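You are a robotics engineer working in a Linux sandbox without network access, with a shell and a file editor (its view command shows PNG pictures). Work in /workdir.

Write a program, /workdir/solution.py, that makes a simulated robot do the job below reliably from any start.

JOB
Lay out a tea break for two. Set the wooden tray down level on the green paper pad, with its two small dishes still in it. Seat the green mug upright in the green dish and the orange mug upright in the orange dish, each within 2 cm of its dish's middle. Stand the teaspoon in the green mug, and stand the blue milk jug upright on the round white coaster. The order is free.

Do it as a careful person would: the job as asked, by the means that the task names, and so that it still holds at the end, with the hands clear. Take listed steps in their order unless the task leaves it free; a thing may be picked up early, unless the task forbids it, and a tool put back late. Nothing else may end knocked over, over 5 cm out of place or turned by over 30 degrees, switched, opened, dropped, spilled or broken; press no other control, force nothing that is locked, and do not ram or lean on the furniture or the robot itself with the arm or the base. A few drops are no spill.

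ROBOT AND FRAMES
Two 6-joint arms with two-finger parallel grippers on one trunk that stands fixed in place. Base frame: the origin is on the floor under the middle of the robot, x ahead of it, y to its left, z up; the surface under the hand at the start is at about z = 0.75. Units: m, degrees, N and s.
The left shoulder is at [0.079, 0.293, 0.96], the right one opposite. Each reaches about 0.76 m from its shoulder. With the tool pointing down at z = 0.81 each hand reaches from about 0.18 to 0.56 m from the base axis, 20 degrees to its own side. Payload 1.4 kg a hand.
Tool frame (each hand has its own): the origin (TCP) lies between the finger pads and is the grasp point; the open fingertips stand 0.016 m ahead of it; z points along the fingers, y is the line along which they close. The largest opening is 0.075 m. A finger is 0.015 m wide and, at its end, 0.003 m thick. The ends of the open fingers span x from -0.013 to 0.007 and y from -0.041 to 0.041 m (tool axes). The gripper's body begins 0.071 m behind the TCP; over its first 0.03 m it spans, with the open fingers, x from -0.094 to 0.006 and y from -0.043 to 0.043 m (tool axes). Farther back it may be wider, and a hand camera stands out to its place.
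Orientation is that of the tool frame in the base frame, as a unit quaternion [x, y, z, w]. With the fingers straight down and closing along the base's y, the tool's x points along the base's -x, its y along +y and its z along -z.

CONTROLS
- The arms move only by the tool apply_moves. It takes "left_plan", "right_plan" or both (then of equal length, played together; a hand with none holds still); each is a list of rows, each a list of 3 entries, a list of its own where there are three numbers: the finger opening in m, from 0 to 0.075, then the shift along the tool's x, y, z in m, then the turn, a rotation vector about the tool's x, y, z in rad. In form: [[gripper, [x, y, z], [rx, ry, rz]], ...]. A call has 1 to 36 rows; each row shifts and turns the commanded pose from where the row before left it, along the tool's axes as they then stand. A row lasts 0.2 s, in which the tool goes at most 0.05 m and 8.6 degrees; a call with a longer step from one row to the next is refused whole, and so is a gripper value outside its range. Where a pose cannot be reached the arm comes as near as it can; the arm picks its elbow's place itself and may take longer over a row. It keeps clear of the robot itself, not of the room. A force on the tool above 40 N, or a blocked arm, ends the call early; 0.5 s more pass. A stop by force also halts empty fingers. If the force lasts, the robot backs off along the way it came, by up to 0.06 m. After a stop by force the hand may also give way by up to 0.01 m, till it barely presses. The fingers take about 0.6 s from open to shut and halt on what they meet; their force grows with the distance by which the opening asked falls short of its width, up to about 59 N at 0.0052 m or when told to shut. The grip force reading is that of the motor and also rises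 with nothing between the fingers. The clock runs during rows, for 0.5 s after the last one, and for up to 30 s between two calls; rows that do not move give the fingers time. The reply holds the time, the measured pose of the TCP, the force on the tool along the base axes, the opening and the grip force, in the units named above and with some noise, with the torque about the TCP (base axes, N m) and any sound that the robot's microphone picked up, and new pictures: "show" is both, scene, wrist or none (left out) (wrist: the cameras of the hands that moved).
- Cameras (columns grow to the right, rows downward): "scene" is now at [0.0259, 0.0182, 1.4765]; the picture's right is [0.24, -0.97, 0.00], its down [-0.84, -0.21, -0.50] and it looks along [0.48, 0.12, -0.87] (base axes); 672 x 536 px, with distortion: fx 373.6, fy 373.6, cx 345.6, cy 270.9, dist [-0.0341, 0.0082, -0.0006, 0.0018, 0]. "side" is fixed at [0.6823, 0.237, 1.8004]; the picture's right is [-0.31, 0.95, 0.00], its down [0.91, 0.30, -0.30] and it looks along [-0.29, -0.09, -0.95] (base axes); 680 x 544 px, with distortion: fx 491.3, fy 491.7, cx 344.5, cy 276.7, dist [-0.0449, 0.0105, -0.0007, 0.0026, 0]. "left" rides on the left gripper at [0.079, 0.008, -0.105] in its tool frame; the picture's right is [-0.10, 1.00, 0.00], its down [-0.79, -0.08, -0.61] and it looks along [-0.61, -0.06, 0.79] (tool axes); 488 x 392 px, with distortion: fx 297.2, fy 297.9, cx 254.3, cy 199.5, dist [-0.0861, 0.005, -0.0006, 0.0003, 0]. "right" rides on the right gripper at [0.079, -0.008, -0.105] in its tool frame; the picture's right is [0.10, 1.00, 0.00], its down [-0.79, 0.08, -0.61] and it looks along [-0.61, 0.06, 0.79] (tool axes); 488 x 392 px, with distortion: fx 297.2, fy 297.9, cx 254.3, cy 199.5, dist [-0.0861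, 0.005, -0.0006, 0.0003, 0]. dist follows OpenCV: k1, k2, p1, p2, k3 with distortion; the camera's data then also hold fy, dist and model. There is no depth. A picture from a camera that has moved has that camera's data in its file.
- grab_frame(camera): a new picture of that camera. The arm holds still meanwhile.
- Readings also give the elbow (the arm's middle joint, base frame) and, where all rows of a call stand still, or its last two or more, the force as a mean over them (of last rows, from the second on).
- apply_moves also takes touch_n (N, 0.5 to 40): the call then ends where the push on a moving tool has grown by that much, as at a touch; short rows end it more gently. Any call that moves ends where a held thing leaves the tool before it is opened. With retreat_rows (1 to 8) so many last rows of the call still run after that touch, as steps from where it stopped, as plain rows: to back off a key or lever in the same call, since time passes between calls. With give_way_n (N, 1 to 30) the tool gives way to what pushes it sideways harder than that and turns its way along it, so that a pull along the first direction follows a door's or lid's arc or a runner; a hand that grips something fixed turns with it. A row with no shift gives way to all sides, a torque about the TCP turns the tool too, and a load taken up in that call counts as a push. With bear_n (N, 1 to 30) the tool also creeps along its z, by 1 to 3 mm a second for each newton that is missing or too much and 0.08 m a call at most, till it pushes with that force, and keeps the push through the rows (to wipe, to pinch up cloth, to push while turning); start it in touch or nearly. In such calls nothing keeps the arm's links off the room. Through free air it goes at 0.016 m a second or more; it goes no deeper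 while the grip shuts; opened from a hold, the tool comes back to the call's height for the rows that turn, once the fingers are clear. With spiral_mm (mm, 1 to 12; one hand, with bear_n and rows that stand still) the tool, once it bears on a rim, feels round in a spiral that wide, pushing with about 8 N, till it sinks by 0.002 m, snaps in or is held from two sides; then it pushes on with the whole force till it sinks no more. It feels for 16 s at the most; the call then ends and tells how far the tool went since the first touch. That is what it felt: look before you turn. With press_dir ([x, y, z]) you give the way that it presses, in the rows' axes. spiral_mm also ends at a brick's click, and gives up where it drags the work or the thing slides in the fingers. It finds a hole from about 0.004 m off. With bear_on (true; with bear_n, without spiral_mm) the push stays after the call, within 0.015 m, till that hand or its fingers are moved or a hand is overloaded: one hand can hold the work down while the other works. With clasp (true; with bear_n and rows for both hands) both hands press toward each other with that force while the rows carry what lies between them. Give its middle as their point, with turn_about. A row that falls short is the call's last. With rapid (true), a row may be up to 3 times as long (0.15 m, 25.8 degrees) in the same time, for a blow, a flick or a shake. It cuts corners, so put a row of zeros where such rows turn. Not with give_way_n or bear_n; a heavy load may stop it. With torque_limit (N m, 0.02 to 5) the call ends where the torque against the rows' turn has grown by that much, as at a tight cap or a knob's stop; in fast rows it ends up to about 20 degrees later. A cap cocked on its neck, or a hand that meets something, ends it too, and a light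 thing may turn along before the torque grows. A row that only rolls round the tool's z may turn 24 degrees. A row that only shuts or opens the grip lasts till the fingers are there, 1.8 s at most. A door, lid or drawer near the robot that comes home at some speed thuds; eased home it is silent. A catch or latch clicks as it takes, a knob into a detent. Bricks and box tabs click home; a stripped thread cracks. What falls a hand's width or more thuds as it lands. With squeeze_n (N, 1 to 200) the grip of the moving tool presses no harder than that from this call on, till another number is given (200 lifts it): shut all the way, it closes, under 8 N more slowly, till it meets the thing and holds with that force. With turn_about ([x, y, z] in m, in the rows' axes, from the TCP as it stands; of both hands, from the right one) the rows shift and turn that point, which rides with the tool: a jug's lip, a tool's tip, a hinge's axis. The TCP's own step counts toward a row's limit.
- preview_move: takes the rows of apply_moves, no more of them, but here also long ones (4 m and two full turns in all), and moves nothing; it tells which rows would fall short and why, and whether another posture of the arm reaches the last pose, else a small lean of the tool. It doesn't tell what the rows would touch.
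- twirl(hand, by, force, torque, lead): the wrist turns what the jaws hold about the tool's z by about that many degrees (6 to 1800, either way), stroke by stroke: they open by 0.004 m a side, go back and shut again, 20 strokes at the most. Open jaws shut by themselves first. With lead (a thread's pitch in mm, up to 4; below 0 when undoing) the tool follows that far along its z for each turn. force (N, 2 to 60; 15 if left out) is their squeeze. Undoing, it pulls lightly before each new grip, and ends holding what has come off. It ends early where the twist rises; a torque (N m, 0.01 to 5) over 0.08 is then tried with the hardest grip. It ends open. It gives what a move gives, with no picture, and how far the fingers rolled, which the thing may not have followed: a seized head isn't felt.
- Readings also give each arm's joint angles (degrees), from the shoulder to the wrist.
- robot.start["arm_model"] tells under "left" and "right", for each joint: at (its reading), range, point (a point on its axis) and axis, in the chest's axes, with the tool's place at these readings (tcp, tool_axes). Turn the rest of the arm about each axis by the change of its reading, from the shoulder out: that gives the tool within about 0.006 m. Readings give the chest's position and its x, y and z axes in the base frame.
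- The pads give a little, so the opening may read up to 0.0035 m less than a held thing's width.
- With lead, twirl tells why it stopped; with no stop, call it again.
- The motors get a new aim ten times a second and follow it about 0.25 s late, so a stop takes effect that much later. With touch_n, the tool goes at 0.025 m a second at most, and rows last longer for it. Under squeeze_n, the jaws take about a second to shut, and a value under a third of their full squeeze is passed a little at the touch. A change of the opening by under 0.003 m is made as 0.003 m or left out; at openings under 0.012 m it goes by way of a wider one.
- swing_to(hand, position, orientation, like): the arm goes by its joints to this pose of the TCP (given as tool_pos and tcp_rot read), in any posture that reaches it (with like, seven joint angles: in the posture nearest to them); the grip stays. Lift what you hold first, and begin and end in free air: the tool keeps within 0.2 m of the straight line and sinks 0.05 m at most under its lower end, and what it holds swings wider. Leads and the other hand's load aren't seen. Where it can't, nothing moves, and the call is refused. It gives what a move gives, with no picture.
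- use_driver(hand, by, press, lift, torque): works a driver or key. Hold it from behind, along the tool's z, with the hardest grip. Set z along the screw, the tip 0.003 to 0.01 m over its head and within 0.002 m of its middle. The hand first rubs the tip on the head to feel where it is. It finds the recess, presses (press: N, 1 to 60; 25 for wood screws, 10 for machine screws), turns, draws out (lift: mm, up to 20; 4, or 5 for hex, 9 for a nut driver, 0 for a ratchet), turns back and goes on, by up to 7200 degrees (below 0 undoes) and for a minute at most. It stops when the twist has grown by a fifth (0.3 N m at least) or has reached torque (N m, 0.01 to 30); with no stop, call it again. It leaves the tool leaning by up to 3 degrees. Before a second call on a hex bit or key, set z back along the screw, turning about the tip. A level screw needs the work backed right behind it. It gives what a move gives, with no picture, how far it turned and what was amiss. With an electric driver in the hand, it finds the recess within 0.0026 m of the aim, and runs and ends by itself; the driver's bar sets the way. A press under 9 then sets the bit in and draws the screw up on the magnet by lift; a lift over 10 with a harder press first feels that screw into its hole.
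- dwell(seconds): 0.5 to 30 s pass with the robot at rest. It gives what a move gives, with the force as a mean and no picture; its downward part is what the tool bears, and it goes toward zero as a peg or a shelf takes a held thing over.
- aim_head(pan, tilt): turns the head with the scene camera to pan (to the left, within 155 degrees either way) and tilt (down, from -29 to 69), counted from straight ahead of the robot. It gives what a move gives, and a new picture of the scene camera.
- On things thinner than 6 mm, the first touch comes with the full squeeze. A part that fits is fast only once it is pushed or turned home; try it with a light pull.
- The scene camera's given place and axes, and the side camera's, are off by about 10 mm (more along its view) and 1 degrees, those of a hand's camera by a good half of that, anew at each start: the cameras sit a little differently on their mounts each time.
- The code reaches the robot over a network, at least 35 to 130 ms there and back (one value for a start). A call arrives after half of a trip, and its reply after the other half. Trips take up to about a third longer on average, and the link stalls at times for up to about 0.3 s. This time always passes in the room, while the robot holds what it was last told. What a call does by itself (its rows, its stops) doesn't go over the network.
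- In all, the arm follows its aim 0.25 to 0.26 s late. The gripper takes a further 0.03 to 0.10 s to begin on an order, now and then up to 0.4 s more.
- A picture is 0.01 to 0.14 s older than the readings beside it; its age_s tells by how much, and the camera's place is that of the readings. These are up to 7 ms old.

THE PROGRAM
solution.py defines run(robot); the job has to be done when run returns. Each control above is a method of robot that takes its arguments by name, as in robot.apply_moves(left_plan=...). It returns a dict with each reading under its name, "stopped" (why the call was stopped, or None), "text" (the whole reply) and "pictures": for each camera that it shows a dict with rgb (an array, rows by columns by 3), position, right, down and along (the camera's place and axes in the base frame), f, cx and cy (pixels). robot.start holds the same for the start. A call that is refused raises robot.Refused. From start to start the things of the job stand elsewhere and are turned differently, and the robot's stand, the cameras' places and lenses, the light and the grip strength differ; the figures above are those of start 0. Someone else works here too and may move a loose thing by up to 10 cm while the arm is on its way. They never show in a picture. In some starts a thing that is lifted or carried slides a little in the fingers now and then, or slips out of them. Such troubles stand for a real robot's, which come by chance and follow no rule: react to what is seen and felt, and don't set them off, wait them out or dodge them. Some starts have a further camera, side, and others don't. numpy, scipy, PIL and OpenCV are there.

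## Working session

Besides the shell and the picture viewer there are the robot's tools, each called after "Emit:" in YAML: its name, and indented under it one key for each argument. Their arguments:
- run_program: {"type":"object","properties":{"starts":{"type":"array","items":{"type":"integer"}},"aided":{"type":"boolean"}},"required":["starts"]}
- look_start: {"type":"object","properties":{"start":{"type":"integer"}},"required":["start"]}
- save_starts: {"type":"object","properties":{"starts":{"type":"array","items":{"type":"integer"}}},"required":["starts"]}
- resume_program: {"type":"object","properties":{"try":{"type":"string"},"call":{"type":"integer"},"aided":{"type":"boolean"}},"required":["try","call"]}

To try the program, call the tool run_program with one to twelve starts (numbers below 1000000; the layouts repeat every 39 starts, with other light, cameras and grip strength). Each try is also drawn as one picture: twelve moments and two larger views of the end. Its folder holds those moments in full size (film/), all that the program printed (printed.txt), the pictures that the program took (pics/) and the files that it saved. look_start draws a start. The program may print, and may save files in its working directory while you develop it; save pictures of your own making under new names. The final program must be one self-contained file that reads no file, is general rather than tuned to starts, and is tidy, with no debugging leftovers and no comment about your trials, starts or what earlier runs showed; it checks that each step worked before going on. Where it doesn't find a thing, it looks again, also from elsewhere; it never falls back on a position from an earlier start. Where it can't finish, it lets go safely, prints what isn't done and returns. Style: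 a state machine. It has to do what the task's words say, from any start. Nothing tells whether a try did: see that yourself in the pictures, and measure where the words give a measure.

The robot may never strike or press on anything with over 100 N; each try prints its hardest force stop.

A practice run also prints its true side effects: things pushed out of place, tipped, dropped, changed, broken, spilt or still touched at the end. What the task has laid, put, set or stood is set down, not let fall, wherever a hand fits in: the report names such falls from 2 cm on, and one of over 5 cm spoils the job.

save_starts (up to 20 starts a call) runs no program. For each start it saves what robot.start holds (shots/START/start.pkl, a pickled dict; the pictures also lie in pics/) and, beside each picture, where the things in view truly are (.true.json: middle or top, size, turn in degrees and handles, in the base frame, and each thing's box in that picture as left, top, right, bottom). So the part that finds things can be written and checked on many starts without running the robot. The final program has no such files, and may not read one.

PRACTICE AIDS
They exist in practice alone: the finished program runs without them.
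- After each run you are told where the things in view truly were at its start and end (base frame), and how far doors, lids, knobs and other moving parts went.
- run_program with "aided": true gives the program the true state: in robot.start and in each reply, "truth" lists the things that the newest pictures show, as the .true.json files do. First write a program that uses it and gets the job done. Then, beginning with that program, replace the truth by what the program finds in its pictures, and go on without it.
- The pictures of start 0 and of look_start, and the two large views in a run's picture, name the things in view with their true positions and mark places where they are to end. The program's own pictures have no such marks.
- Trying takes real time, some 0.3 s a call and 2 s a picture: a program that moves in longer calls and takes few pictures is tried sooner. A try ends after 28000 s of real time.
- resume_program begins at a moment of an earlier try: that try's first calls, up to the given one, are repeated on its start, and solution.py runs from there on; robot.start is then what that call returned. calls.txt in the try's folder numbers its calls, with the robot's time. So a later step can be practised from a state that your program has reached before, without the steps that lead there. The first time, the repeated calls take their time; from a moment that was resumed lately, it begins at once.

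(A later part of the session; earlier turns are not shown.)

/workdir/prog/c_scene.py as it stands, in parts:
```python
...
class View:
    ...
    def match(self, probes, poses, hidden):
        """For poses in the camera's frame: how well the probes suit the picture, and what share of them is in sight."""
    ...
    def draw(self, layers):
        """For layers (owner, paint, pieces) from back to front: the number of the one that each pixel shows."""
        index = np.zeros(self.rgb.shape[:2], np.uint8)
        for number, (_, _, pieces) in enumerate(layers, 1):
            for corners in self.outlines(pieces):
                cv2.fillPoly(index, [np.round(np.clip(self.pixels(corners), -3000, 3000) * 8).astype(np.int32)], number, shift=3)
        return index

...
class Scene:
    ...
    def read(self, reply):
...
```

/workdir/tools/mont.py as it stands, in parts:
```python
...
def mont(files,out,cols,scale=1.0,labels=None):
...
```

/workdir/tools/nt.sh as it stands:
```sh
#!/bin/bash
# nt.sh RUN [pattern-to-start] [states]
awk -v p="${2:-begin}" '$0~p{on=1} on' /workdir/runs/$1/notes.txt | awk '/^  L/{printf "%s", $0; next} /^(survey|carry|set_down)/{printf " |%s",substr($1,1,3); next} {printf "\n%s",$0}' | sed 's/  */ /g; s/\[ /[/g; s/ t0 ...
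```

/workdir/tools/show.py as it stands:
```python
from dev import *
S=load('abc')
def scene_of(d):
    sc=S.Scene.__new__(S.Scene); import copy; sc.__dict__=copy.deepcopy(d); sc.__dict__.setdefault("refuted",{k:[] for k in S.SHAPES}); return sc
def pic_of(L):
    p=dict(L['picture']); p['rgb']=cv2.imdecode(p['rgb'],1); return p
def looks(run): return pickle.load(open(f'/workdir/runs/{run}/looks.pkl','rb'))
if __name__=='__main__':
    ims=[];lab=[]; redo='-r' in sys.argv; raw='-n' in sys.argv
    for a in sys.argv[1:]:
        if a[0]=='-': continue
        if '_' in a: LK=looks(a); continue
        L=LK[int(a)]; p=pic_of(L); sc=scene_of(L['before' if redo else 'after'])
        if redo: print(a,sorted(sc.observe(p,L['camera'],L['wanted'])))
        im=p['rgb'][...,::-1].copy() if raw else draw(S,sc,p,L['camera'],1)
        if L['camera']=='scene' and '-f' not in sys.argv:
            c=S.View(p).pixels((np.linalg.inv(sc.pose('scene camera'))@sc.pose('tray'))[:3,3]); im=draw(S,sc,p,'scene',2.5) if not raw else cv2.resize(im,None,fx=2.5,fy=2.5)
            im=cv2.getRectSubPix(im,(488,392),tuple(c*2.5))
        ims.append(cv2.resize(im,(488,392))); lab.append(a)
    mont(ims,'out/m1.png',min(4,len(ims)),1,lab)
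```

Emit:
run_program:
  starts: [26,28,29,30,31,32,33,34,35,36,37]
  aided: true

```text
start 26: the program ran to its end; ended at 292 s after 150 calls; force stops 0; side effects: none; picture: runs/015_start26/film.png
truly, at the start (base frame, m): finished work tray middle [0.65, -0.063, 0.765], turned -90.0 degrees; paper pad middle [0.413, 0.087, 0.753], turned -1.0 degrees; mug middle [0.488, 0.309, 0.797], turned -90.0 degrees; clay trinket dish middle [0.635, -0.019, 0.764], turned -90.0 degrees; mug middle [0.358, -0.216, 0.797], turned -90.0 degrees; clay trinket dish middle [0.665, -0.107, 0.764], turned -90.0 degrees; teaspoon middle [0.546, -0.361, 0.757], turned -56.0 degrees; milk jug middle [0.652, 0.274, 0.8], turned 89.0 degrees; coaster blank middle [0.766, 0.117, 0.752], turned -65.0 degrees
truly, at the end (base frame, m): finished work tray middle [0.421, 0.096, 0.772], turned -91.0 degrees; paper pad middle [0.413, 0.087, 0.753], turned -1.0 degrees; mug middle [0.393, 0.14, 0.827], turned -178.0 degrees; clay trinket dish middle [0.407, 0.14, 0.771], turned -91.0 degrees; mug middle [0.448, 0.044, 0.827], turned -36.0 degrees; clay trinket dish middle [0.436, 0.051, 0.771], turned -91.0 degrees; teaspoon middle [0.43, 0.136, 0.85], turned 166.0 degrees; milk jug middle [0.786, 0.12, 0.805], turned 17.0 degrees; coaster blank middle [0.766, 0.117, 0.752], turned -65.0 degrees
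tries {'tray': 1, 'green mug': 1, 'orange mug': 2, 'jug': 1, 'spoon': 1} stops 0 t 292.5

start 28: the program ran to its end; ended at 299 s after 164 calls; force stops 0; side effects: none; picture: runs/015_start28/film.png
truly, at the start (base frame, m): finished work tray middle [0.6, 0.028, 0.765], turned -90.0 degrees; paper pad middle [0.349, 0.002, 0.753], turned 164.0 degrees; mug middle [0.388, 0.381, 0.797], turned -90.0 degrees; clay trinket dish middle [0.585, 0.072, 0.764], turned -90.0 degrees; mug middle [0.344, -0.35, 0.797], turned -90.0 degrees; clay trinket dish middle [0.615, -0.016, 0.764], turned -90.0 degrees; teaspoon middle [0.609, -0.146, 0.757], turned 138.0 degrees; milk jug middle [0.564, 0.477, 0.8], turned -10.0 degrees; coaster blank middle [0.748, 0.294, 0.752], turned -1.0 degrees
truly, at the end (base frame, m): finished work tray middle [0.35, 0.003, 0.772], turned -107.0 degrees; paper pad middle [0.349, 0.002, 0.753], turned 164.0 degrees; mug middle [0.339, 0.057, 0.827], turned 150.0 degrees; clay trinket dish middle [0.348, 0.049, 0.771], turned -107.0 degrees; mug middle [0.362, -0.054, 0.827], turned -50.0 degrees; clay trinket dish middle [0.351, -0.043, 0.771], turned -107.0 degrees; teaspoon middle [0.366, 0.062, 0.849], turned -131.0 degrees; milk jug middle [0.772, 0.289, 0.805], turned -18.0 degrees; coaster blank middle [0.748, 0.294, 0.752], turned -1.0 degrees
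tries {'tray': 1, 'green mug': 1, 'orange mug': 1, 'jug': 1, 'spoon': 3} stops 0 t 299.3

start 29: the program ran to its end; ended at 246 s after 129 calls; force stops 0; side effects: none; picture: runs/015_start29/film.png
truly, at the start (base frame, m): finished work tray middle [0.6, -0.143, 0.765], turned -90.0 degrees; paper pad middle [0.373, -0.133, 0.753], turned -90.0 degrees; mug middle [0.332, 0.137, 0.797], turned -90.0 degrees; clay trinket dish middle [0.585, -0.099, 0.764], turned -90.0 degrees; mug middle [0.385, -0.491, 0.797], turned -90.0 degrees; clay trinket dish middle [0.615, -0.187, 0.764], turned -90.0 degrees; teaspoon middle [0.573, -0.331, 0.757], turned 7.0 degrees; milk jug middle [0.49, 0.182, 0.8], turned 84.0 degrees; coaster blank middle [0.614, 0.279, 0.752], turned 60.0 degrees
truly, at the end (base frame, m): finished work tray middle [0.375, -0.138, 0.772], turned -90.0 degrees; paper pad middle [0.373, -0.133, 0.753], turned -90.0 degrees; mug middle [0.344, -0.095, 0.827], turned -179.0 degrees; clay trinket dish middle [0.36, -0.094, 0.771], turned -90.0 degrees; mug middle [0.403, -0.191, 0.827], turned -30.0 degrees; clay trinket dish middle [0.389, -0.182, 0.771], turned -91.0 degrees; teaspoon middle [0.381, -0.101, 0.85], turned 154.0 degrees; milk jug middle [0.601, 0.28, 0.805], turned 172.0 degrees; coaster blank middle [0.614, 0.279, 0.752], turned 60.0 degrees
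tries {'tray': 1, 'green mug': 1, 'orange mug': 1, 'jug': 1, 'spoon': 1} stops 0 t 245.7

start 30: the program ran to its end; ended at 363 s after 179 calls; force stops 0; side effects: tea mug is still touched; picture: runs/015_start30/film.png
truly, at the start (base frame, m): finished work tray middle [0.46, -0.389, 0.765], turned -135.0 degrees; paper pad middle [0.286, -0.21, 0.753], turned 135.0 degrees; mug middle [0.409, -0.03, 0.797], turned -135.0 degrees; clay trinket dish middle [0.48, -0.347, 0.764], turned -135.0 degrees; mug middle [0.207, -0.449, 0.797], turned -135.0 degrees; clay trinket dish middle [0.439, -0.431, 0.764], turned -135.0 degrees; teaspoon middle [0.286, -0.549, 0.757], turned -30.0 degrees; milk jug middle [0.611, 0.037, 0.8], turned -113.0 degrees; coaster blank middle [0.74, -0.366, 0.752], turned 60.0 degrees
truly, at the end (base frame, m): finished work tray middle [0.288, -0.179, 0.772], turned -136.0 degrees; paper pad middle [0.286, -0.21, 0.753], turned 135.0 degrees; mug middle [0.296, -0.126, 0.827], turned 138.0 degrees; clay trinket dish middle [0.309, -0.137, 0.771], turned -136.0 degrees; mug middle [0.208, -0.385, 0.796], turned -136.0 degrees; clay trinket dish middle [0.267, -0.22, 0.771], turned -135.0 degrees; teaspoon middle [0.302, -0.121, 0.85], turned -67.0 degrees; milk jug middle [0.715, -0.37, 0.805], turned -175.0 degrees; coaster blank middle [0.74, -0.366, 0.752], turned 60.0 degrees
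Not done: the orange mug is not in its place at the orange dish (not found: orange mug).
tries {'tray': 1, 'green mug': 1, 'orange mug': 4, 'jug': 1, 'spoon': 1} stops 1 t 362.5

start 31: the program ran to its end; ended at 371 s after 192 calls; force stops 0; side effects: none; picture: runs/015_start31/film.png
truly, at the start (base frame, m): finished work tray middle [0.55, -0.03, 0.765], turned -90.0 degrees; paper pad middle [0.332, -0.059, 0.753], turned 178.0 degrees; mug middle [0.28, 0.179, 0.797], turned -90.0 degrees; clay trinket dish middle [0.535, 0.014, 0.764], turned -90.0 degrees; mug middle [0.346, -0.43, 0.797], turned -90.0 degrees; clay trinket dish middle [0.565, -0.074, 0.764], turned -90.0 degrees; teaspoon middle [0.533, -0.277, 0.757], turned 167.0 degrees; milk jug middle [0.479, 0.295, 0.8], turned 103.0 degrees; coaster blank middle [0.659, 0.3, 0.752], turned 128.0 degrees
truly, at the end (base frame, m): finished work tray middle [0.341, -0.064, 0.772], turned -91.0 degrees; paper pad middle [0.332, -0.059, 0.753], turned 178.0 degrees; mug middle [0.337, -0.009, 0.827], turned 59.0 degrees; clay trinket dish middle [0.327, -0.019, 0.771], turned -92.0 degrees; mug middle [0.37, -0.114, 0.827], turned -31.0 degrees; clay trinket dish middle [0.354, -0.108, 0.771], turned -92.0 degrees; teaspoon middle [0.322, -0.048, 0.852], turned 84.0 degrees; milk jug middle [0.653, 0.303, 0.805], turned 169.0 degrees; coaster blank middle [0.659, 0.3, 0.752], turned 128.0 degrees
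tries {'tray': 1, 'green mug': 1, 'orange mug': 1, 'jug': 1, 'spoon': 4} stops 1 t 370.9

start 32: the program ran to its end; ended at 243 s after 123 calls; force stops 0; side effects: none; picture: runs/015_start32/film.png
truly, at the start (base frame, m): finished work tray middle [0.5, -0.09, 0.765], turned -90.0 degrees; paper pad middle [0.273, -0.08, 0.753], turned -90.0 degrees; mug middle [0.269, 0.147, 0.797], turned -90.0 degrees; clay trinket dish middle [0.485, -0.046, 0.764], turned -90.0 degrees; mug middle [0.308, -0.257, 0.797], turned -90.0 degrees; clay trinket dish middle [0.515, -0.134, 0.764], turned -90.0 degrees; teaspoon middle [0.507, -0.391, 0.757], turned -79.0 degrees; milk jug middle [0.38, 0.358, 0.8], turned 110.0 degrees; coaster blank middle [0.66, 0.204, 0.752], turned -81.0 degrees
truly, at the end (base frame, m): finished work tray middle [0.309, -0.083, 0.772], turned -90.0 degrees; paper pad middle [0.272, -0.08, 0.753], turned -90.0 degrees; mug middle [0.297, -0.026, 0.827], turned 57.0 degrees; clay trinket dish middle [0.295, -0.039, 0.771], turned -90.0 degrees; mug middle [0.317, -0.135, 0.827], turned -133.0 degrees; clay trinket dish middle [0.325, -0.127, 0.771], turned -90.0 degrees; teaspoon middle [0.289, -0.022, 0.85], turned -99.0 degrees; milk jug middle [0.641, 0.217, 0.805], turned 164.0 degrees; coaster blank middle [0.66, 0.204, 0.752], turned -81.0 degrees; bead spoon middle [0.46, 0.798, 0.757], turned 2.0 degrees
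tries {'tray': 2, 'green mug': 1, 'orange mug': 1, 'jug': 1, 'spoon': 1} stops 0 t 242.9

start 33: the program ran to its end; ended at 242 s after 128 calls; force stops 0; side effects: none; picture: runs/015_start33/film.png
truly, at the start (base frame, m): finished work tray middle [0.7, -0.192, 0.765], turned -90.0 degrees; paper pad middle [0.473, -0.182, 0.753], turned -90.0 degrees; mug middle [0.407, 0.062, 0.797], turned -90.0 degrees; clay trinket dish middle [0.685, -0.148, 0.764], turned -90.0 degrees; mug middle [0.392, -0.458, 0.797], turned -90.0 degrees; clay trinket dish middle [0.715, -0.236, 0.764], turned -90.0 degrees; teaspoon middle [0.569, -0.464, 0.757], turned 116.0 degrees; milk jug middle [0.555, 0.105, 0.8], turned 150.0 degrees; coaster blank middle [0.719, -0.003, 0.752], turned -83.0 degrees
truly, at the end (base frame, m): finished work tray middle [0.478, -0.183, 0.772], turned -90.0 degrees; paper pad middle [0.473, -0.182, 0.753], turned -90.0 degrees; mug middle [0.45, -0.141, 0.827], turned -176.0 degrees; clay trinket dish middle [0.463, -0.139, 0.771], turned -90.0 degrees; mug middle [0.507, -0.237, 0.827], turned -41.0 degrees; clay trinket dish middle [0.493, -0.227, 0.771], turned -90.0 degrees; teaspoon middle [0.484, -0.15, 0.849], turned 148.0 degrees; milk jug middle [0.707, 0.005, 0.805], turned 154.0 degrees; coaster blank middle [0.719, -0.003, 0.752], turned -83.0 degrees
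tries {'tray': 1, 'green mug': 1, 'orange mug': 1, 'jug': 1, 'spoon': 1} stops 0 t 242.4

start 34: the program ran to its end; ended at 313 s after 161 calls; force stops 0; side effects: none; picture: runs/015_start34/film.png
truly, at the start (base frame, m): finished work tray middle [0.469, -0.45, 0.765], turned -135.0 degrees; paper pad middle [0.291, -0.281, 0.753], turned -132.0 degrees; mug middle [0.397, -0.09, 0.797], turned -135.0 degrees; clay trinket dish middle [0.489, -0.409, 0.764], turned -135.0 degrees; mug middle [0.126, -0.559, 0.797], turned -135.0 degrees; clay trinket dish middle [0.448, -0.492, 0.764], turned -135.0 degrees; teaspoon middle [0.284, -0.559, 0.757], turned -152.0 degrees; milk jug middle [0.684, -0.031, 0.8], turned 98.0 degrees; coaster blank middle [0.746, -0.405, 0.752], turned 47.0 degrees
truly, at the end (base frame, m): finished work tray middle [0.309, -0.286, 0.772], turned -130.0 degrees; paper pad middle [0.291, -0.281, 0.753], turned -131.0 degrees; mug middle [0.328, -0.237, 0.827], turned 126.0 degrees; clay trinket dish middle [0.326, -0.243, 0.771], turned -130.0 degrees; mug middle [0.284, -0.332, 0.827], turned -168.0 degrees; clay trinket dish middle [0.293, -0.33, 0.771], turned -130.0 degrees; teaspoon middle [0.378, -0.288, 0.849], turned -40.0 degrees; milk jug middle [0.774, -0.391, 0.805], turned 43.0 degrees; coaster blank middle [0.746, -0.405, 0.752], turned 47.0 degrees
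Not done: the green mug is not in its place at the green dish (no hand can take it there).
tries {'tray': 2, 'green mug': 2, 'orange mug': 1, 'jug': 2, 'spoon': 2} stops 0 t 312.6

start 35: the program ran to its end; ended at 238 s after 123 calls; force stops 0; side effects: none; picture: runs/015_start35/film.png
truly, at the start (base frame, m): finished work tray middle [0.55, -0.153, 0.765], turned -90.0 degrees; paper pad middle [0.285, -0.142, 0.753], turned -7.0 degrees; mug middle [0.267, 0.128, 0.797], turned -90.0 degrees; clay trinket dish middle [0.535, -0.109, 0.764], turned -90.0 degrees; mug middle [0.315, -0.538, 0.797], turned -90.0 degrees; clay trinket dish middle [0.565, -0.197, 0.764], turned -90.0 degrees; teaspoon middle [0.461, -0.401, 0.757], turned -43.0 degrees; milk jug middle [0.576, 0.268, 0.8], turned 96.0 degrees; coaster blank middle [0.733, 0.083, 0.752], turned -14.0 degrees
truly, at the end (base frame, m): finished work tray middle [0.275, -0.137, 0.772], turned -7.0 degrees; paper pad middle [0.285, -0.142, 0.753], turned -7.0 degrees; mug middle [0.226, -0.163, 0.827], turned -99.0 degrees; clay trinket dish middle [0.23, -0.146, 0.771], turned -7.0 degrees; mug middle [0.328, -0.116, 0.827], turned 51.0 degrees; clay trinket dish middle [0.321, -0.127, 0.771], turned -7.0 degrees; teaspoon middle [0.22, -0.128, 0.85], turned -63.0 degrees; milk jug middle [0.757, 0.084, 0.805], turned 12.0 degrees; coaster blank middle [0.733, 0.083, 0.752], turned -14.0 degrees; bead spoon middle [0.51, 0.748, 0.757], turned 2.0 degrees
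tries {'tray': 1, 'green mug': 1, 'orange mug': 1, 'jug': 1, 'spoon': 1} stops 0 t 238.2

start 36: the program ran to its end; ended at 527 s after 269 calls; force stops 0; side effects: none; picture: runs/015_start36/film.png
truly, at the start (base frame, m): finished work tray middle [0.7, -0.149, 0.765], turned -90.0 degrees; paper pad middle [0.46, -0.168, 0.753], turned 3.0 degrees; mug middle [0.441, 0.18, 0.797], turned -90.0 degrees; clay trinket dish middle [0.685, -0.105, 0.764], turned -90.0 degrees; mug middle [0.53, -0.399, 0.797], turned -90.0 degrees; clay trinket dish middle [0.715, -0.193, 0.764], turned -90.0 degrees; teaspoon middle [0.68, -0.302, 0.757], turned -179.0 degrees; milk jug middle [0.579, 0.066, 0.8], turned 54.0 degrees; coaster blank middle [0.645, 0.21, 0.752], turned -77.0 degrees
truly, at the end (base frame, m): finished work tray middle [0.461, -0.165, 0.772], turned -86.0 degrees; paper pad middle [0.46, -0.168, 0.753], turned 3.0 degrees; mug middle [0.458, -0.122, 0.827], turned 9.0 degrees; clay trinket dish middle [0.442, -0.123, 0.771], turned -84.0 degrees; mug middle [0.504, -0.35, 0.799], turned -65.0 degrees; clay trinket dish middle [0.478, -0.208, 0.771], turned -86.0 degrees; teaspoon middle [0.451, -0.109, 0.849], turned -119.0 degrees; milk jug middle [0.663, 0.215, 0.805], turned 18.0 degrees; coaster blank middle [0.645, 0.21, 0.752], turned -77.0 degrees
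Not done: the orange mug is not in its place at the orange dish (it did not come to rest there).
tries {'tray': 2, 'green mug': 1, 'orange mug': 15, 'jug': 1, 'spoon': 2} stops 1 t 526.6

start 37: the program ran to its end; ended at 301 s after 149 calls; force stops 0; side effects: none; picture: runs/015_start37/film.png
truly, at the start (base frame, m): finished work tray middle [0.65, -0.002, 0.765], turned -90.0 degrees; paper pad middle [0.404, -0.08, 0.753], turned 0.0 degrees; mug middle [0.346, 0.28, 0.797], turned -90.0 degrees; clay trinket dish middle [0.635, 0.042, 0.764], turned -90.0 degrees; mug middle [0.387, -0.375, 0.797], turned -90.0 degrees; clay trinket dish middle [0.665, -0.046, 0.764], turned -90.0 degrees; teaspoon middle [0.538, -0.37, 0.757], turned -8.0 degrees; milk jug middle [0.585, 0.2, 0.8], turned 30.0 degrees; coaster blank middle [0.824, 0.209, 0.752], turned -92.0 degrees
truly, at the end (base frame, m): finished work tray middle [0.406, -0.076, 0.772], turned -90.0 degrees; paper pad middle [0.404, -0.08, 0.753], turned 0.0 degrees; mug middle [0.394, -0.017, 0.827], turned 65.0 degrees; clay trinket dish middle [0.388, -0.032, 0.771], turned -89.0 degrees; mug middle [0.438, -0.125, 0.827], turned -22.0 degrees; clay trinket dish middle [0.421, -0.119, 0.771], turned -89.0 degrees; teaspoon middle [0.41, -0.04, 0.852], turned 143.0 degrees; milk jug middle [0.83, 0.203, 0.805], turned -19.0 degrees; coaster blank middle [0.824, 0.209, 0.752], turned -92.0 degrees
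tries {'tray': 1, 'green mug': 1, 'orange mug': 1, 'jug': 3, 'spoon': 1} stops 1 t 300.6
```

```bash
cd /workdir; tools/nt.sh 015_start30 "^approach.*orange" 12 400; echo; grep -n "STOPPED" runs/015_start30/notes.txt; echo; tools/nt.sh 015_start36 "^approach.*orange" 16 330; echo; tools/nt.sh 015_start34 "begin" 40 330
```

```text
approach c53 t104 orange mug r [249 -521 1019] gap26.7 cost0.2 tilt0 L23ri om(4 -1 0 y1) L24ri om(4 -1 0 y1) 
grasp c57 t112 orange mug r [256 -470 873] gap39.7 off[-1 1 -39 0 0 0] L25ri om(4 -2 0 y1) 
lift c60 t117 orange mug r [254 -470 833] gap8.1 off[0 0 0 0 0 0] L26ri om(3 -3 1 y2 t1/1) od(1 0 0 t1/0) |car
 STOPPED 63 stopped in row 8 (right hand): the held thing left the tool; the comma
recover c63 t123 orange mug r [263 -323 896] gap0.0
back_off c63 t123 orange mug r [263 -323 896] gap0.0 off[-1 0 -56 -1 -1 -6] |sur L27sc om?(32 86 36 y-30 t0/36) MISSING ['orange mug']
search c68 t133 L28si om?(31 87 36 y-30 t0/36) L29le om?(31 87 36 y-30 t0/36) L30sc om?(33 82 36 y-30 t0/36) L31ri om?(33 83 36 y-30 t0/36) L32sc om?(36 84 36 y-30 t0/36) L33le om?(36 83 36 y-31 t0/36) L34sc om?(36 81 36 y-31 t0/36) L35ri om?(36 81 36 y-31 t0/36) L36sc om?(37 81 36 y-31 t0/36) L37le om?(38 82 36 y-31 t0/36) L38sc om?(37 80 36 y-31 t0/36) L39ri om?(37 81 36 y-31 t0/36) L40sc om?(38
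search c95 t200 L45si om?(37 79 36 y-31 t0/36) L46le om?(37 79 36 y-31 t0/36) L47sc om?(37 78 36 y-31 t0/36) L48ri om?(37 79 36 y-31 t0/36) L49sc om?(38 79 36 y-31 t0/36) L50le om?(38 79 36 y-31 t0/36) L51sc om?(37 78 36 y-31 t0/36) L52ri om?(37 78 36 y-31 t0/36) L53sc om?(38 78 36 y-31 t0/36) L54le om?(-13 -90 30 y136 t0/36) co?(5 15 -1) L55sc om?(-13 -90 30 y136 t0/36) co(5 15 -1) L56ri om?(-12 
approach c122 t267 jug r [251 -520 1019] gap40.0 cost0.9 tilt60 L62ri om?(-12 -90 30 y136 t0/36) ju(-10 11 1 y2) co?(4 16 -1) L63ri om?(-12 -90 30 y136 t0/36) ju(-9 11 0 y2) co?(4 16 -1) 
grasp c126 t275 jug r [602 47 855] gap75.0 off[-4 1 -39 0 0 0] L64ri om?(-12 -90 30 y136 t0/36) ju(-8 12 0 y2) co?(5 16 -1) 
lift c129 t281 jug r [620 74 833] gap61.1 off[0 0 0 0 0 0] L65ri om?(-12 -90 30 y136 t0/36) ju(-7 14 3 y1 t1/1) co?(5 16 -1) |car L66sc om?(-12 -90 30 y136 t0/36) ju(15 16 -1 t2/0) co(5 15 -1) L67ri om?(-12 -90 30 y136 t0/36) ju(16 17 -1 t1/0) co?(5 15 -1) L68ri om?(-12 -90 30 y136 t0/36) ju(17 18 0 t1/1) co?(5 15 -1) |set L69ri om?(-12 -90 30 y136 t0/36) ju(14 18 -1 t1/1) co?(9 17 -1) L70ri om?(-
let_go c143 t299 jug r [758 -338 834] gap61.1 off[0 0 -2] L72ri om?(-12 -90 30 y136 t0/36) ju(13 20 -2 y1) co?(12 18 0) |sur L73sc om?(-12 -91 30 y136 t0/36) ju(10 17 -2 y3 t1/0) co(12 17 0) 


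48:   STOPPED 63 stopped in row 8 (right hand): the held thing left the tool; the comma

approach c77 t149 orange mug r [250 -524 1020] gap25.6 cost0.3 tilt10 L33ri gm?(3 0 0 y140) om(-6 -2 0 y-1) L34ri gm?(3 0 0 y139) om(-6 -3 0 y-2) 
grasp c81 t156 orange mug r [484 -396 872] gap39.6 off[-1 2 -40 0 0 0] L35ri gm?(3 0 0 y139) om(-7 -3 0 y-2) 
lift c84 t162 orange mug r [484 -402 829] gap7.2 off[0 0 0 0 0 0] L36ri gm?(3 0 0 y139) om(-6 -1 3 y-1 t1/1) od?(-1 0 1) |car
 STOPPED 87 stopped in row 9 (right hand): the held thing left the tool; the comma
recover c87 t167 orange mug r [478 -316 895] gap0.0
back_off c87 t167 orange mug r [478 -316 895] gap0.0 off[-6 -1 -57 0 -2 -1] |sur L37sc gm(3 0 0 y139) om(-1 -5 7 y180 t0/8) 
approach c92 t177 orange mug r [250 -521 1020] gap40.0 cost0.4 tilt9 L38ri gm?(3 0 0 y139) om(-2 -8 7 y178 t0/8) L39ri gm?(2 0 0 y139) om?(-3 -7 7 y179 t0/8) MISSING ['orange mug']
back_off c96 t186 orange mug r [453 -341 872] gap40.0 off[0 0 -40 0 0 0] |sur L40sc gm(3 0 0 y139) om(-1 -5 7 y-180 t0/8) MISSING []
approach c101 t196 orange mug r [250 -520 1022] gap40.0 cost0.5 tilt10 L41ri gm(2 1 0 y139) om?(-2 -5 7 y-180 t0/8) MISSING ['orange mug']
back_off c103 t202 orange mug r [502 -384 940] gap40.0 off[-7 0 -108 0 -1 0] |sur L42sc gm(2 0 0 y140) om?(-2 -5 7 y-180 t0/8) 
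search c108 t215 L43si gm(0 2 0 y140) om?(-2 -4 7 y-180 t0/8) L44le gm?(0 2 0 y140) om?(-2 -4 7 y-180 t0/8) L45sc gm(1 1 0 y140) om(1 -7 7 y-180 t0/8) MISSING []
approach c113 t226 orange mug r [249 -523 1021] gap40.0 cost0.6 tilt10 L46ri gm?(2 1 0 y140) om?(2 -7 7 y-180 t0/8) MISSING ['orange mug']
back_off c115 t229 orange mug r [457 -369 936] gap40.0 off[-4 -1 -105 -1 0 0] |sur L47sc gm(2 0 0 y141) om?(2 -8 7 y-180 t0/8) 
search c120 t240 L48si gm(1 2 0 y141) om?(1 -7 7 y-180 t0/8) L49le gm?(0 1 0 y141) om?(1 -7 7 y-180 t0/8) L50sc gm(1 1 0 y142) om(2 -7 7 y-180 t0/8) MISSING []
approach c125 t251 orange mug r [251 -520 1021] gap40.0 cost0.8 tilt0 L51ri gm?(1 1 0 y142) om?(2 -7 7 y-180 t0/8) MISSING ['orange mug']
back_off c127 t257 orange mug r [543 -359 939] gap40.0 off[0 -12 -106 3 0 0] |sur L52sc gm(2 0 0 y142) om?(2 -8 7 y-180 t0/8) 


begin c0 t0 L0sc gm(259 467 0 y1) gd(36 81 0) MISSING ['orange dish', 'orange mug', 'spoon'] |sur L1sc gm(265 470 0 y1) MISSING ['orange mug']
search c4 t11 L2si gm(265 469 0 y1) sp(16 9 0 y1) L3le gm(264 468 0 y1) sp?(16 9 0 y1) L4sc gm(262 468 0 y1) sp(16 7 0 y3) L5ri gm(264 469 0 y1) sp(15 10 0 y4) L6sc gm(263 469 0 y1) sp?(16 9 0 y4) L7le gm?(263 469 0 y1) sp?(16 9 0 y4) L8sc gm(263 469 0 y1) sp?(16 9 0 y4) L9ri om(-25 -20 0 y2) sp?(17 9 0 y4) MISSING []
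approach c18 t48 tray r [250 -520 1018] gap75.0 cost2.2 tilt15 L10ri om?(-20 -17 0 y1) tr(0 0 1 y1) sp?(18 11 0 y3) L11ri om?(-18 -16 0 y1) tr(0 1 1) sp?(20 11 0 y3) L12ri om?(-18 -16 0 y1) tr(0 1 1 y-1) sp?(20 11 0 y3) 
grasp c24 t57 tray r [520 -516 816] gap30.4 off[-2 1 -38 -1 0 0] L13ri om?(-18 -17 0 y1) tr(0 1 1 y-1) sp?(20 10 0 y3) L14ri om?(-18 -17 0 y1) tr(0 1 1 y-1) sp?(20 10 0 y3) 
lift c29 t65 tray r [524 -510 775] gap5.6 off[0 0 0 0 0 0] L15ri om?(-17 -20 0 y1) pa?(3 -7 -1) tr(0 8 -4 y-1 t3/0) sp?(21 7 0 y3) |car L16sc om?(-19 -18 0 y1) pa?(1 -3 -1 y1) tr(-1 1 8 y1 t1/3) sp?(19 10 0 y3) L17ri om?(-21 -15 0 y1) pa?(-1 0 -1 y1) tr(1 0 10 y1 t6/3) sp?(17 13 0 y3) L18ri om?(-18 -15 0 y1) pa?(1 0 -1) tr(0 0 1
let_go c40 t84 tray r [370 -344 781] gap5.6 off[4 1 6] L20ri om?(-18 -14 0 y1) tr(1 0 2) sp?(20 13 0 y3) |sur L21sc om?(-20 -16 0 y1) tr(0 0 1) sp(19 15 0 y-1) 
approach c46 t96 green mug r [252 -521 1019] gap25.6 cost0.2 tilt9 L22ri gm(-3 2 0) om?(-20 -14 0) sp?(20 16 0 y-1) L23ri gm(-4 3 0) om?(-20 -14 0) sp?(20 16 0 y-1) 
grasp c50 t106 green mug r [369 -78 871] gap39.6 off[0 -2 -40 0 0 0] L24ri gm(-4 2 0) om?(-20 -14 0) sp?(20 16 0 y-1) 
lift c53 t112 green mug r [370 -73 832] gap7.0 off[0 0 0 0 0 0] L25ri gm(-1 1 1 t1/1) om?(-20 -14 0) gd?(-1 0 1 t1/0) sp?(20 16 0 y-1) |car L26sc gm(-2 1 3 t1/0) om?(-20 -14 0) gd(-1 0 1 t1/0) sp?(20 16 0 y-1) L27ri gm(-2 1 2 t1/0) om?(-20 -14 0) gd?(0 0 1) sp?(21 16 0 y-1) L28ri gm(-2 1 2 t0/1) om?(-20 -14 0) gd?(0 0 1) sp?(21 
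let_go c63 t128 green mug r [337 -211 863] gap7.0 off[1 -1 0] L30ri gm(-2 1 1 y-1 t1/0) om?(-20 -15 0) sp?(17 16 0 y2) |sur L31sc gm(-2 1 1 y-1) om?(-20 -14 0) 
approach c69 t139 orange mug r [249 -519 1019] gap26.9 cost0.2 tilt0 L32ri om(-8 -5 0) L33ri om(-9 -2 1) 
grasp c73 t147 orange mug r [133 -589 872] gap39.8 off[-2 -1 -39 0 0 0] L34ri om(-10 -2 1 y-1) 
lift c76 t153 orange mug r [133 -587 833] gap8.4 off[0 0 0 0 0 0] L35ri om(-12 -2 6 y5 t2/2) od(-1 2 0 t1/0) |car L36sc om(-4 0 4 y3 t1/1) od(-1 1 0 t1/0) L37ri om(-3 1 2 t1/1) od(0 1 1) L38ri om(-2 1 1 t0/1) od(0 1 1) |set L39ri om(-1 1 1 y-1) od(0 1 1) 
let_go c86 t169 orange mug r [281 -365 860] gap8.2 off[1 1 0] L40ri om(-2 0 1) |sur L41sc om(-3 0 1) 
approach c92 t179 jug r [249 -518 1021] gap28.1 cost1.0 tilt65 L42ri ju(52 53 0 y152) 
back_off c94 t184 jug r [649 -115 897] gap74.9 off[-121 -20 109 138 0 64] |sur L43sc ju(3 -3 0 y1) 
approach c99 t197 jug r [251 -522 1018] gap74.9 cost3.5 tilt70 L44ri ju(0 -4 0) L45ri ju(0 -4 0) 
grasp c103 t206 jug r [716 -136 856] gap74.9 off[-7 -2 -38 0 0 0] L46ri ju(0 -4 0) 
lift c106 t211 jug r [738 -109 836] gap61.0 off[0 0 0 0 0 0] L47ri ju(2 -5 5 t1/1) co?(1 -6 0) |car L48sc ju?(-6 -10 4 y-1 t0/1) co(1 -6 0) L49ri ju(-6 -10 4 y-1 t1/1) co?(1 -6 0) L50ri ju(-6 -10 5 y-1 t0/2) co?(1 -6 0) |set L51ri ju(-6 -8 5 y-1 t0/2) co?(1 -6 0) L52ri ju(-7 -9 5 y-1 t0/2) co?(1 -6 0) 
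let_go c119 t229 jug r [750 -417 843] gap61.0 off[7 -2 2] L53ri ju(-7 -9 2 y-1) |sur L54sc ju(-5 -6 2) 
approach c125 t241 spoon r [252 -521 1020] gap75.0 cost0.9 tilt20 L55ri sp(2 6 0 y-1) L56ri sp(2 6 0 y-2) 
grasp c129 t249 spoon r [341 -529 808] gap33.7 off[1 -1 -42 0 0 0] L57ri sp(2 6 0 y-2) 
lift c133 t257 spoon r [329 -534 767] gap8.2 off[-1 0 0 0 5 0] L58ri gm?(0 1 1 y-2) sp?(2 6 18 y-2 t3/18) |car L59sc gm(1 4 1 y40) sp?(-13 17 19 y169 t81/100) L60ri gm?(1 4 1 y40) sp?(-14 17 19 y171 t81/100) L61ri gm?(1 4 1 y40) sp?(-15 17 19 y140 t81/101) |set L62ri gm(-2 5 1 y39) sp?(-32 31 9 y163 t82/122) L63ri gm(-1 4 1 y39)
let_go c146 t280 spoon r [335 -261 919] gap8.2 off[1 0 0] L64ri gm(-1 5 1 y39) sp?(-38 40 10 y79 t90/120) MISSING ['spoon'] |sur L65sc gm(-1 2 1 y40) sp?(-39 38 10 y79 t90/120) 
search c152 t291 L66si gm(-1 2 1 y40) sp?(-38 37 10 y78 t90/120) L67le gm?(-1 2 1 y40) sp?(-38 37 10 y78 t90/120) L68sc gm(0 3 1 y40) sp?(-38 38 10 y81 t90/120) L69ri gm(0 1 1 y40) sp?(-38 37 10 y80 t90/120) L70sc gm(0 1 1 y40) sp(-38 36 10 y80 t90/120) MISSING []
finish c161 t312 
```

View /workdir/runs/015_start30/film.png

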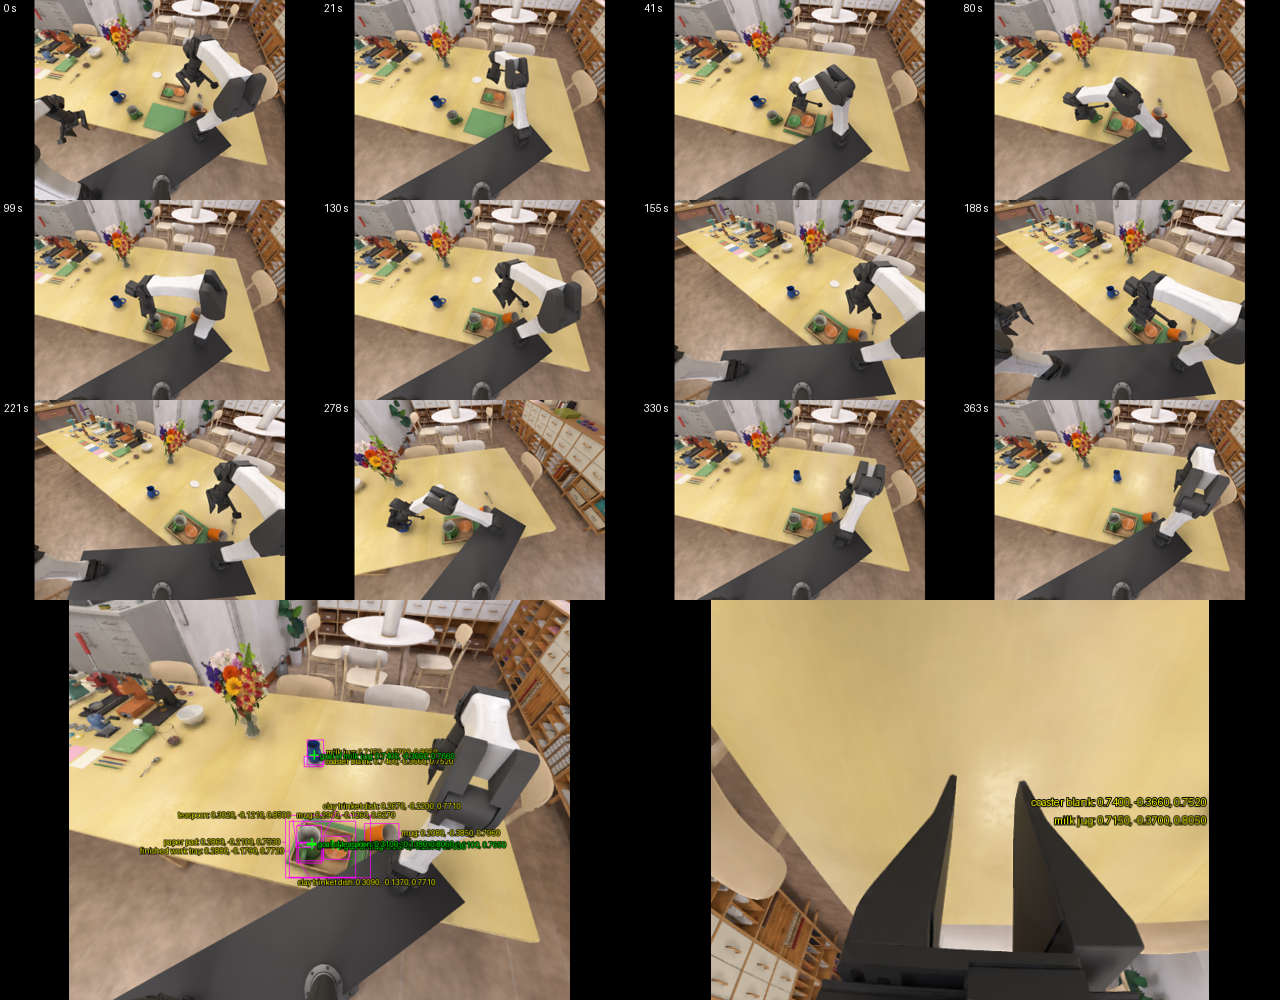

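```bash
cd /workdir && export OMP_NUM_THREADS=1; python3 tools/show.py 015_start34 57 58 59 61 62 63 64 65 015_start36 37 38 39 41
```

```text
(no output)
```

View /workdir/out/m1.png

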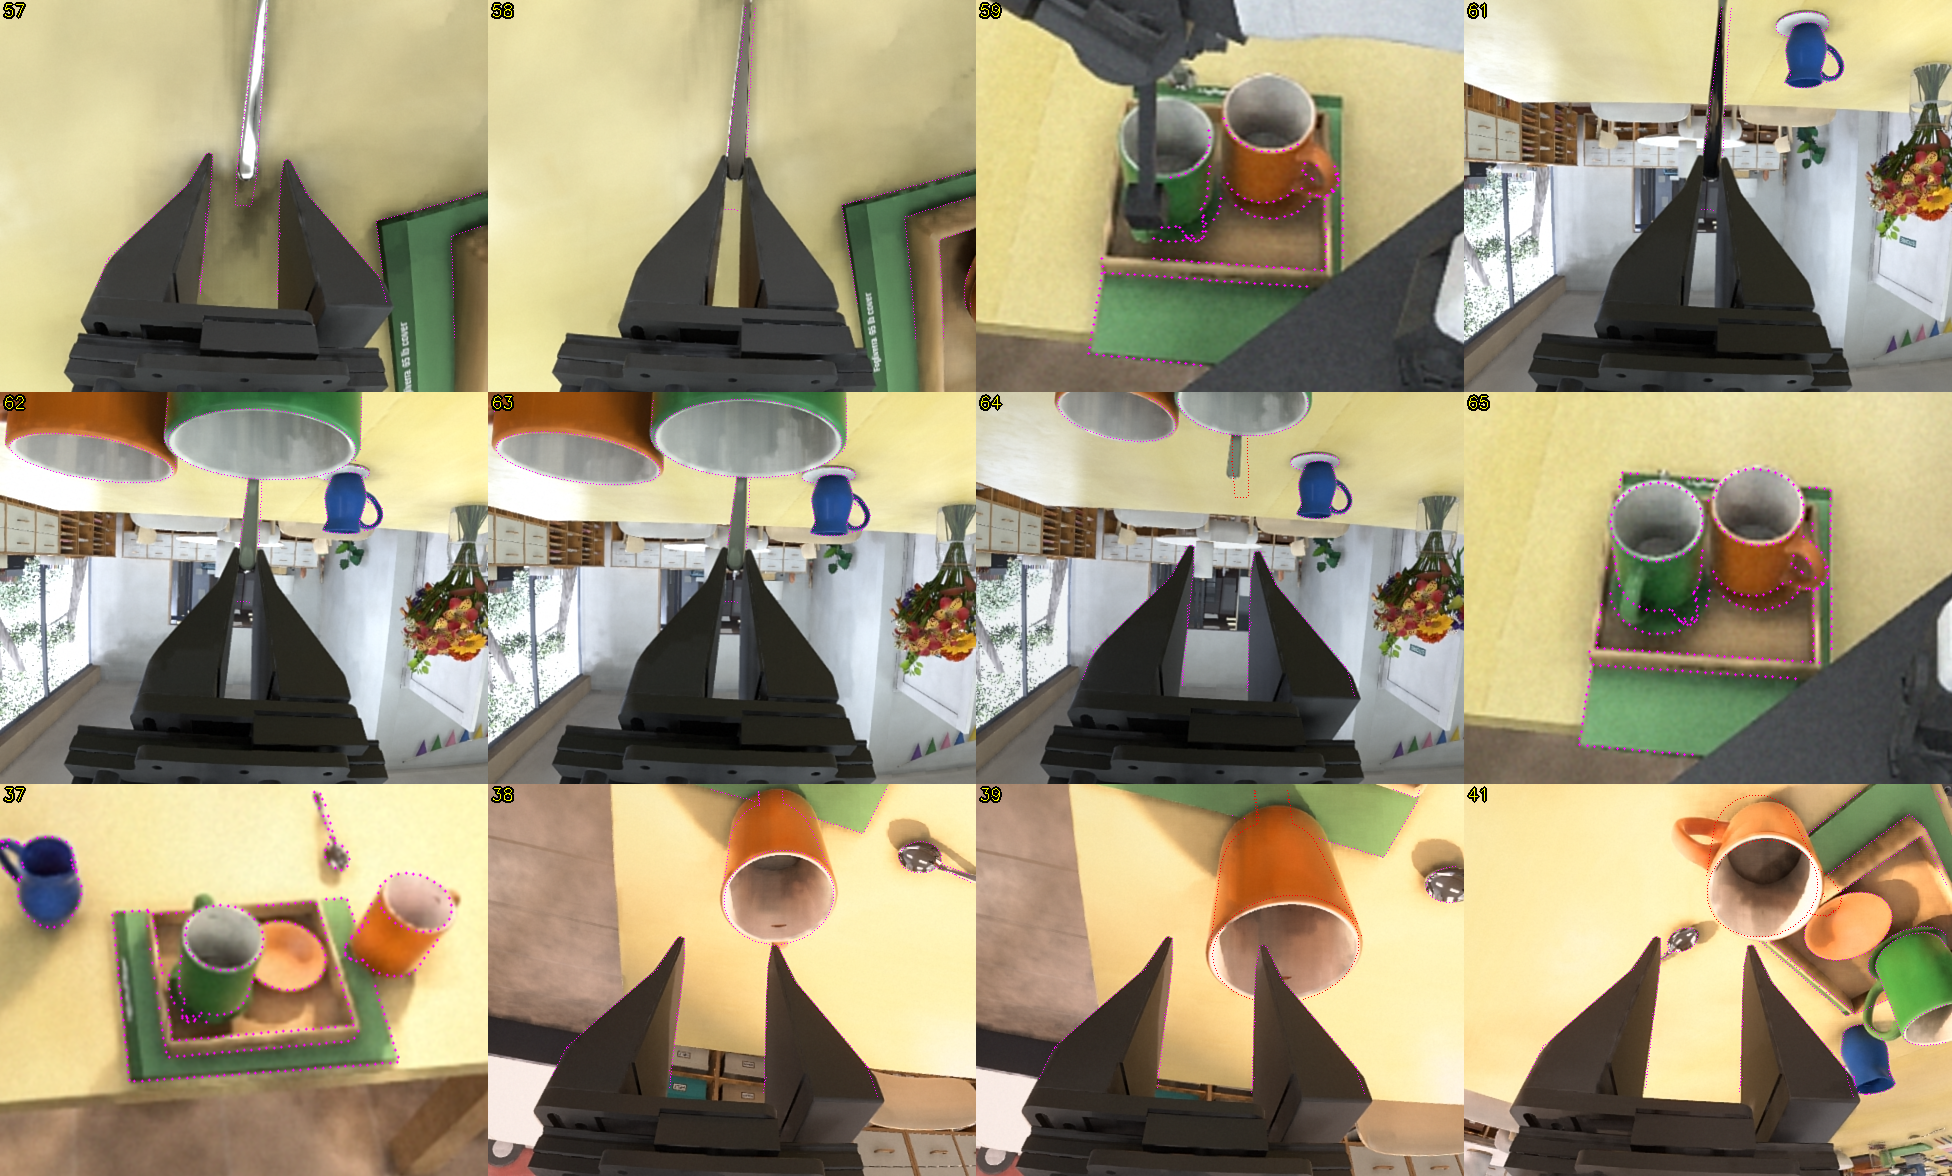

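```bash
cd /workdir && export OMP_NUM_THREADS=1; cat > tools/spoonpics.py <<'E'
# wrist pictures just before the fingers shut on the spoon and after the lift, for all runs with a prefix
from show import *
import re
ims=[];lab=[]
for run in sorted(os.listdir('runs')):
    if not any(run.startswith(p) for p in sys.argv[1].split(',')) or not os.path.exists(f'runs/{run}/looks.pkl'): continue
    lines=open(f'runs/{run}/notes.txt').read().splitlines(); LK=None
    for i,l in enumerate(lines):
        if re.match(r'lift c\d+ t\d+ spoon ',l):
            LK=LK or looks(run); k=int(re.match(r'  L(\d+)',lines[i-1]).group(1))
            for kk in [k+int(d) for d in sys.argv[2].split(',')]:
                L=LK[kk]; p=pic_of(L); sc=scene_of(L['after']); im=draw(S,sc,p,L['camera'],1)
                ims.append(im[0:300,160:340]); lab.append(run[1:3]+'_'+run[9:]+' %d'%kk)
mont(ims,'out/m1.png',10,1,lab); print(len(ims))
E
python3 tools/spoonpics.py 014,015 0,1
```

```text
44
```

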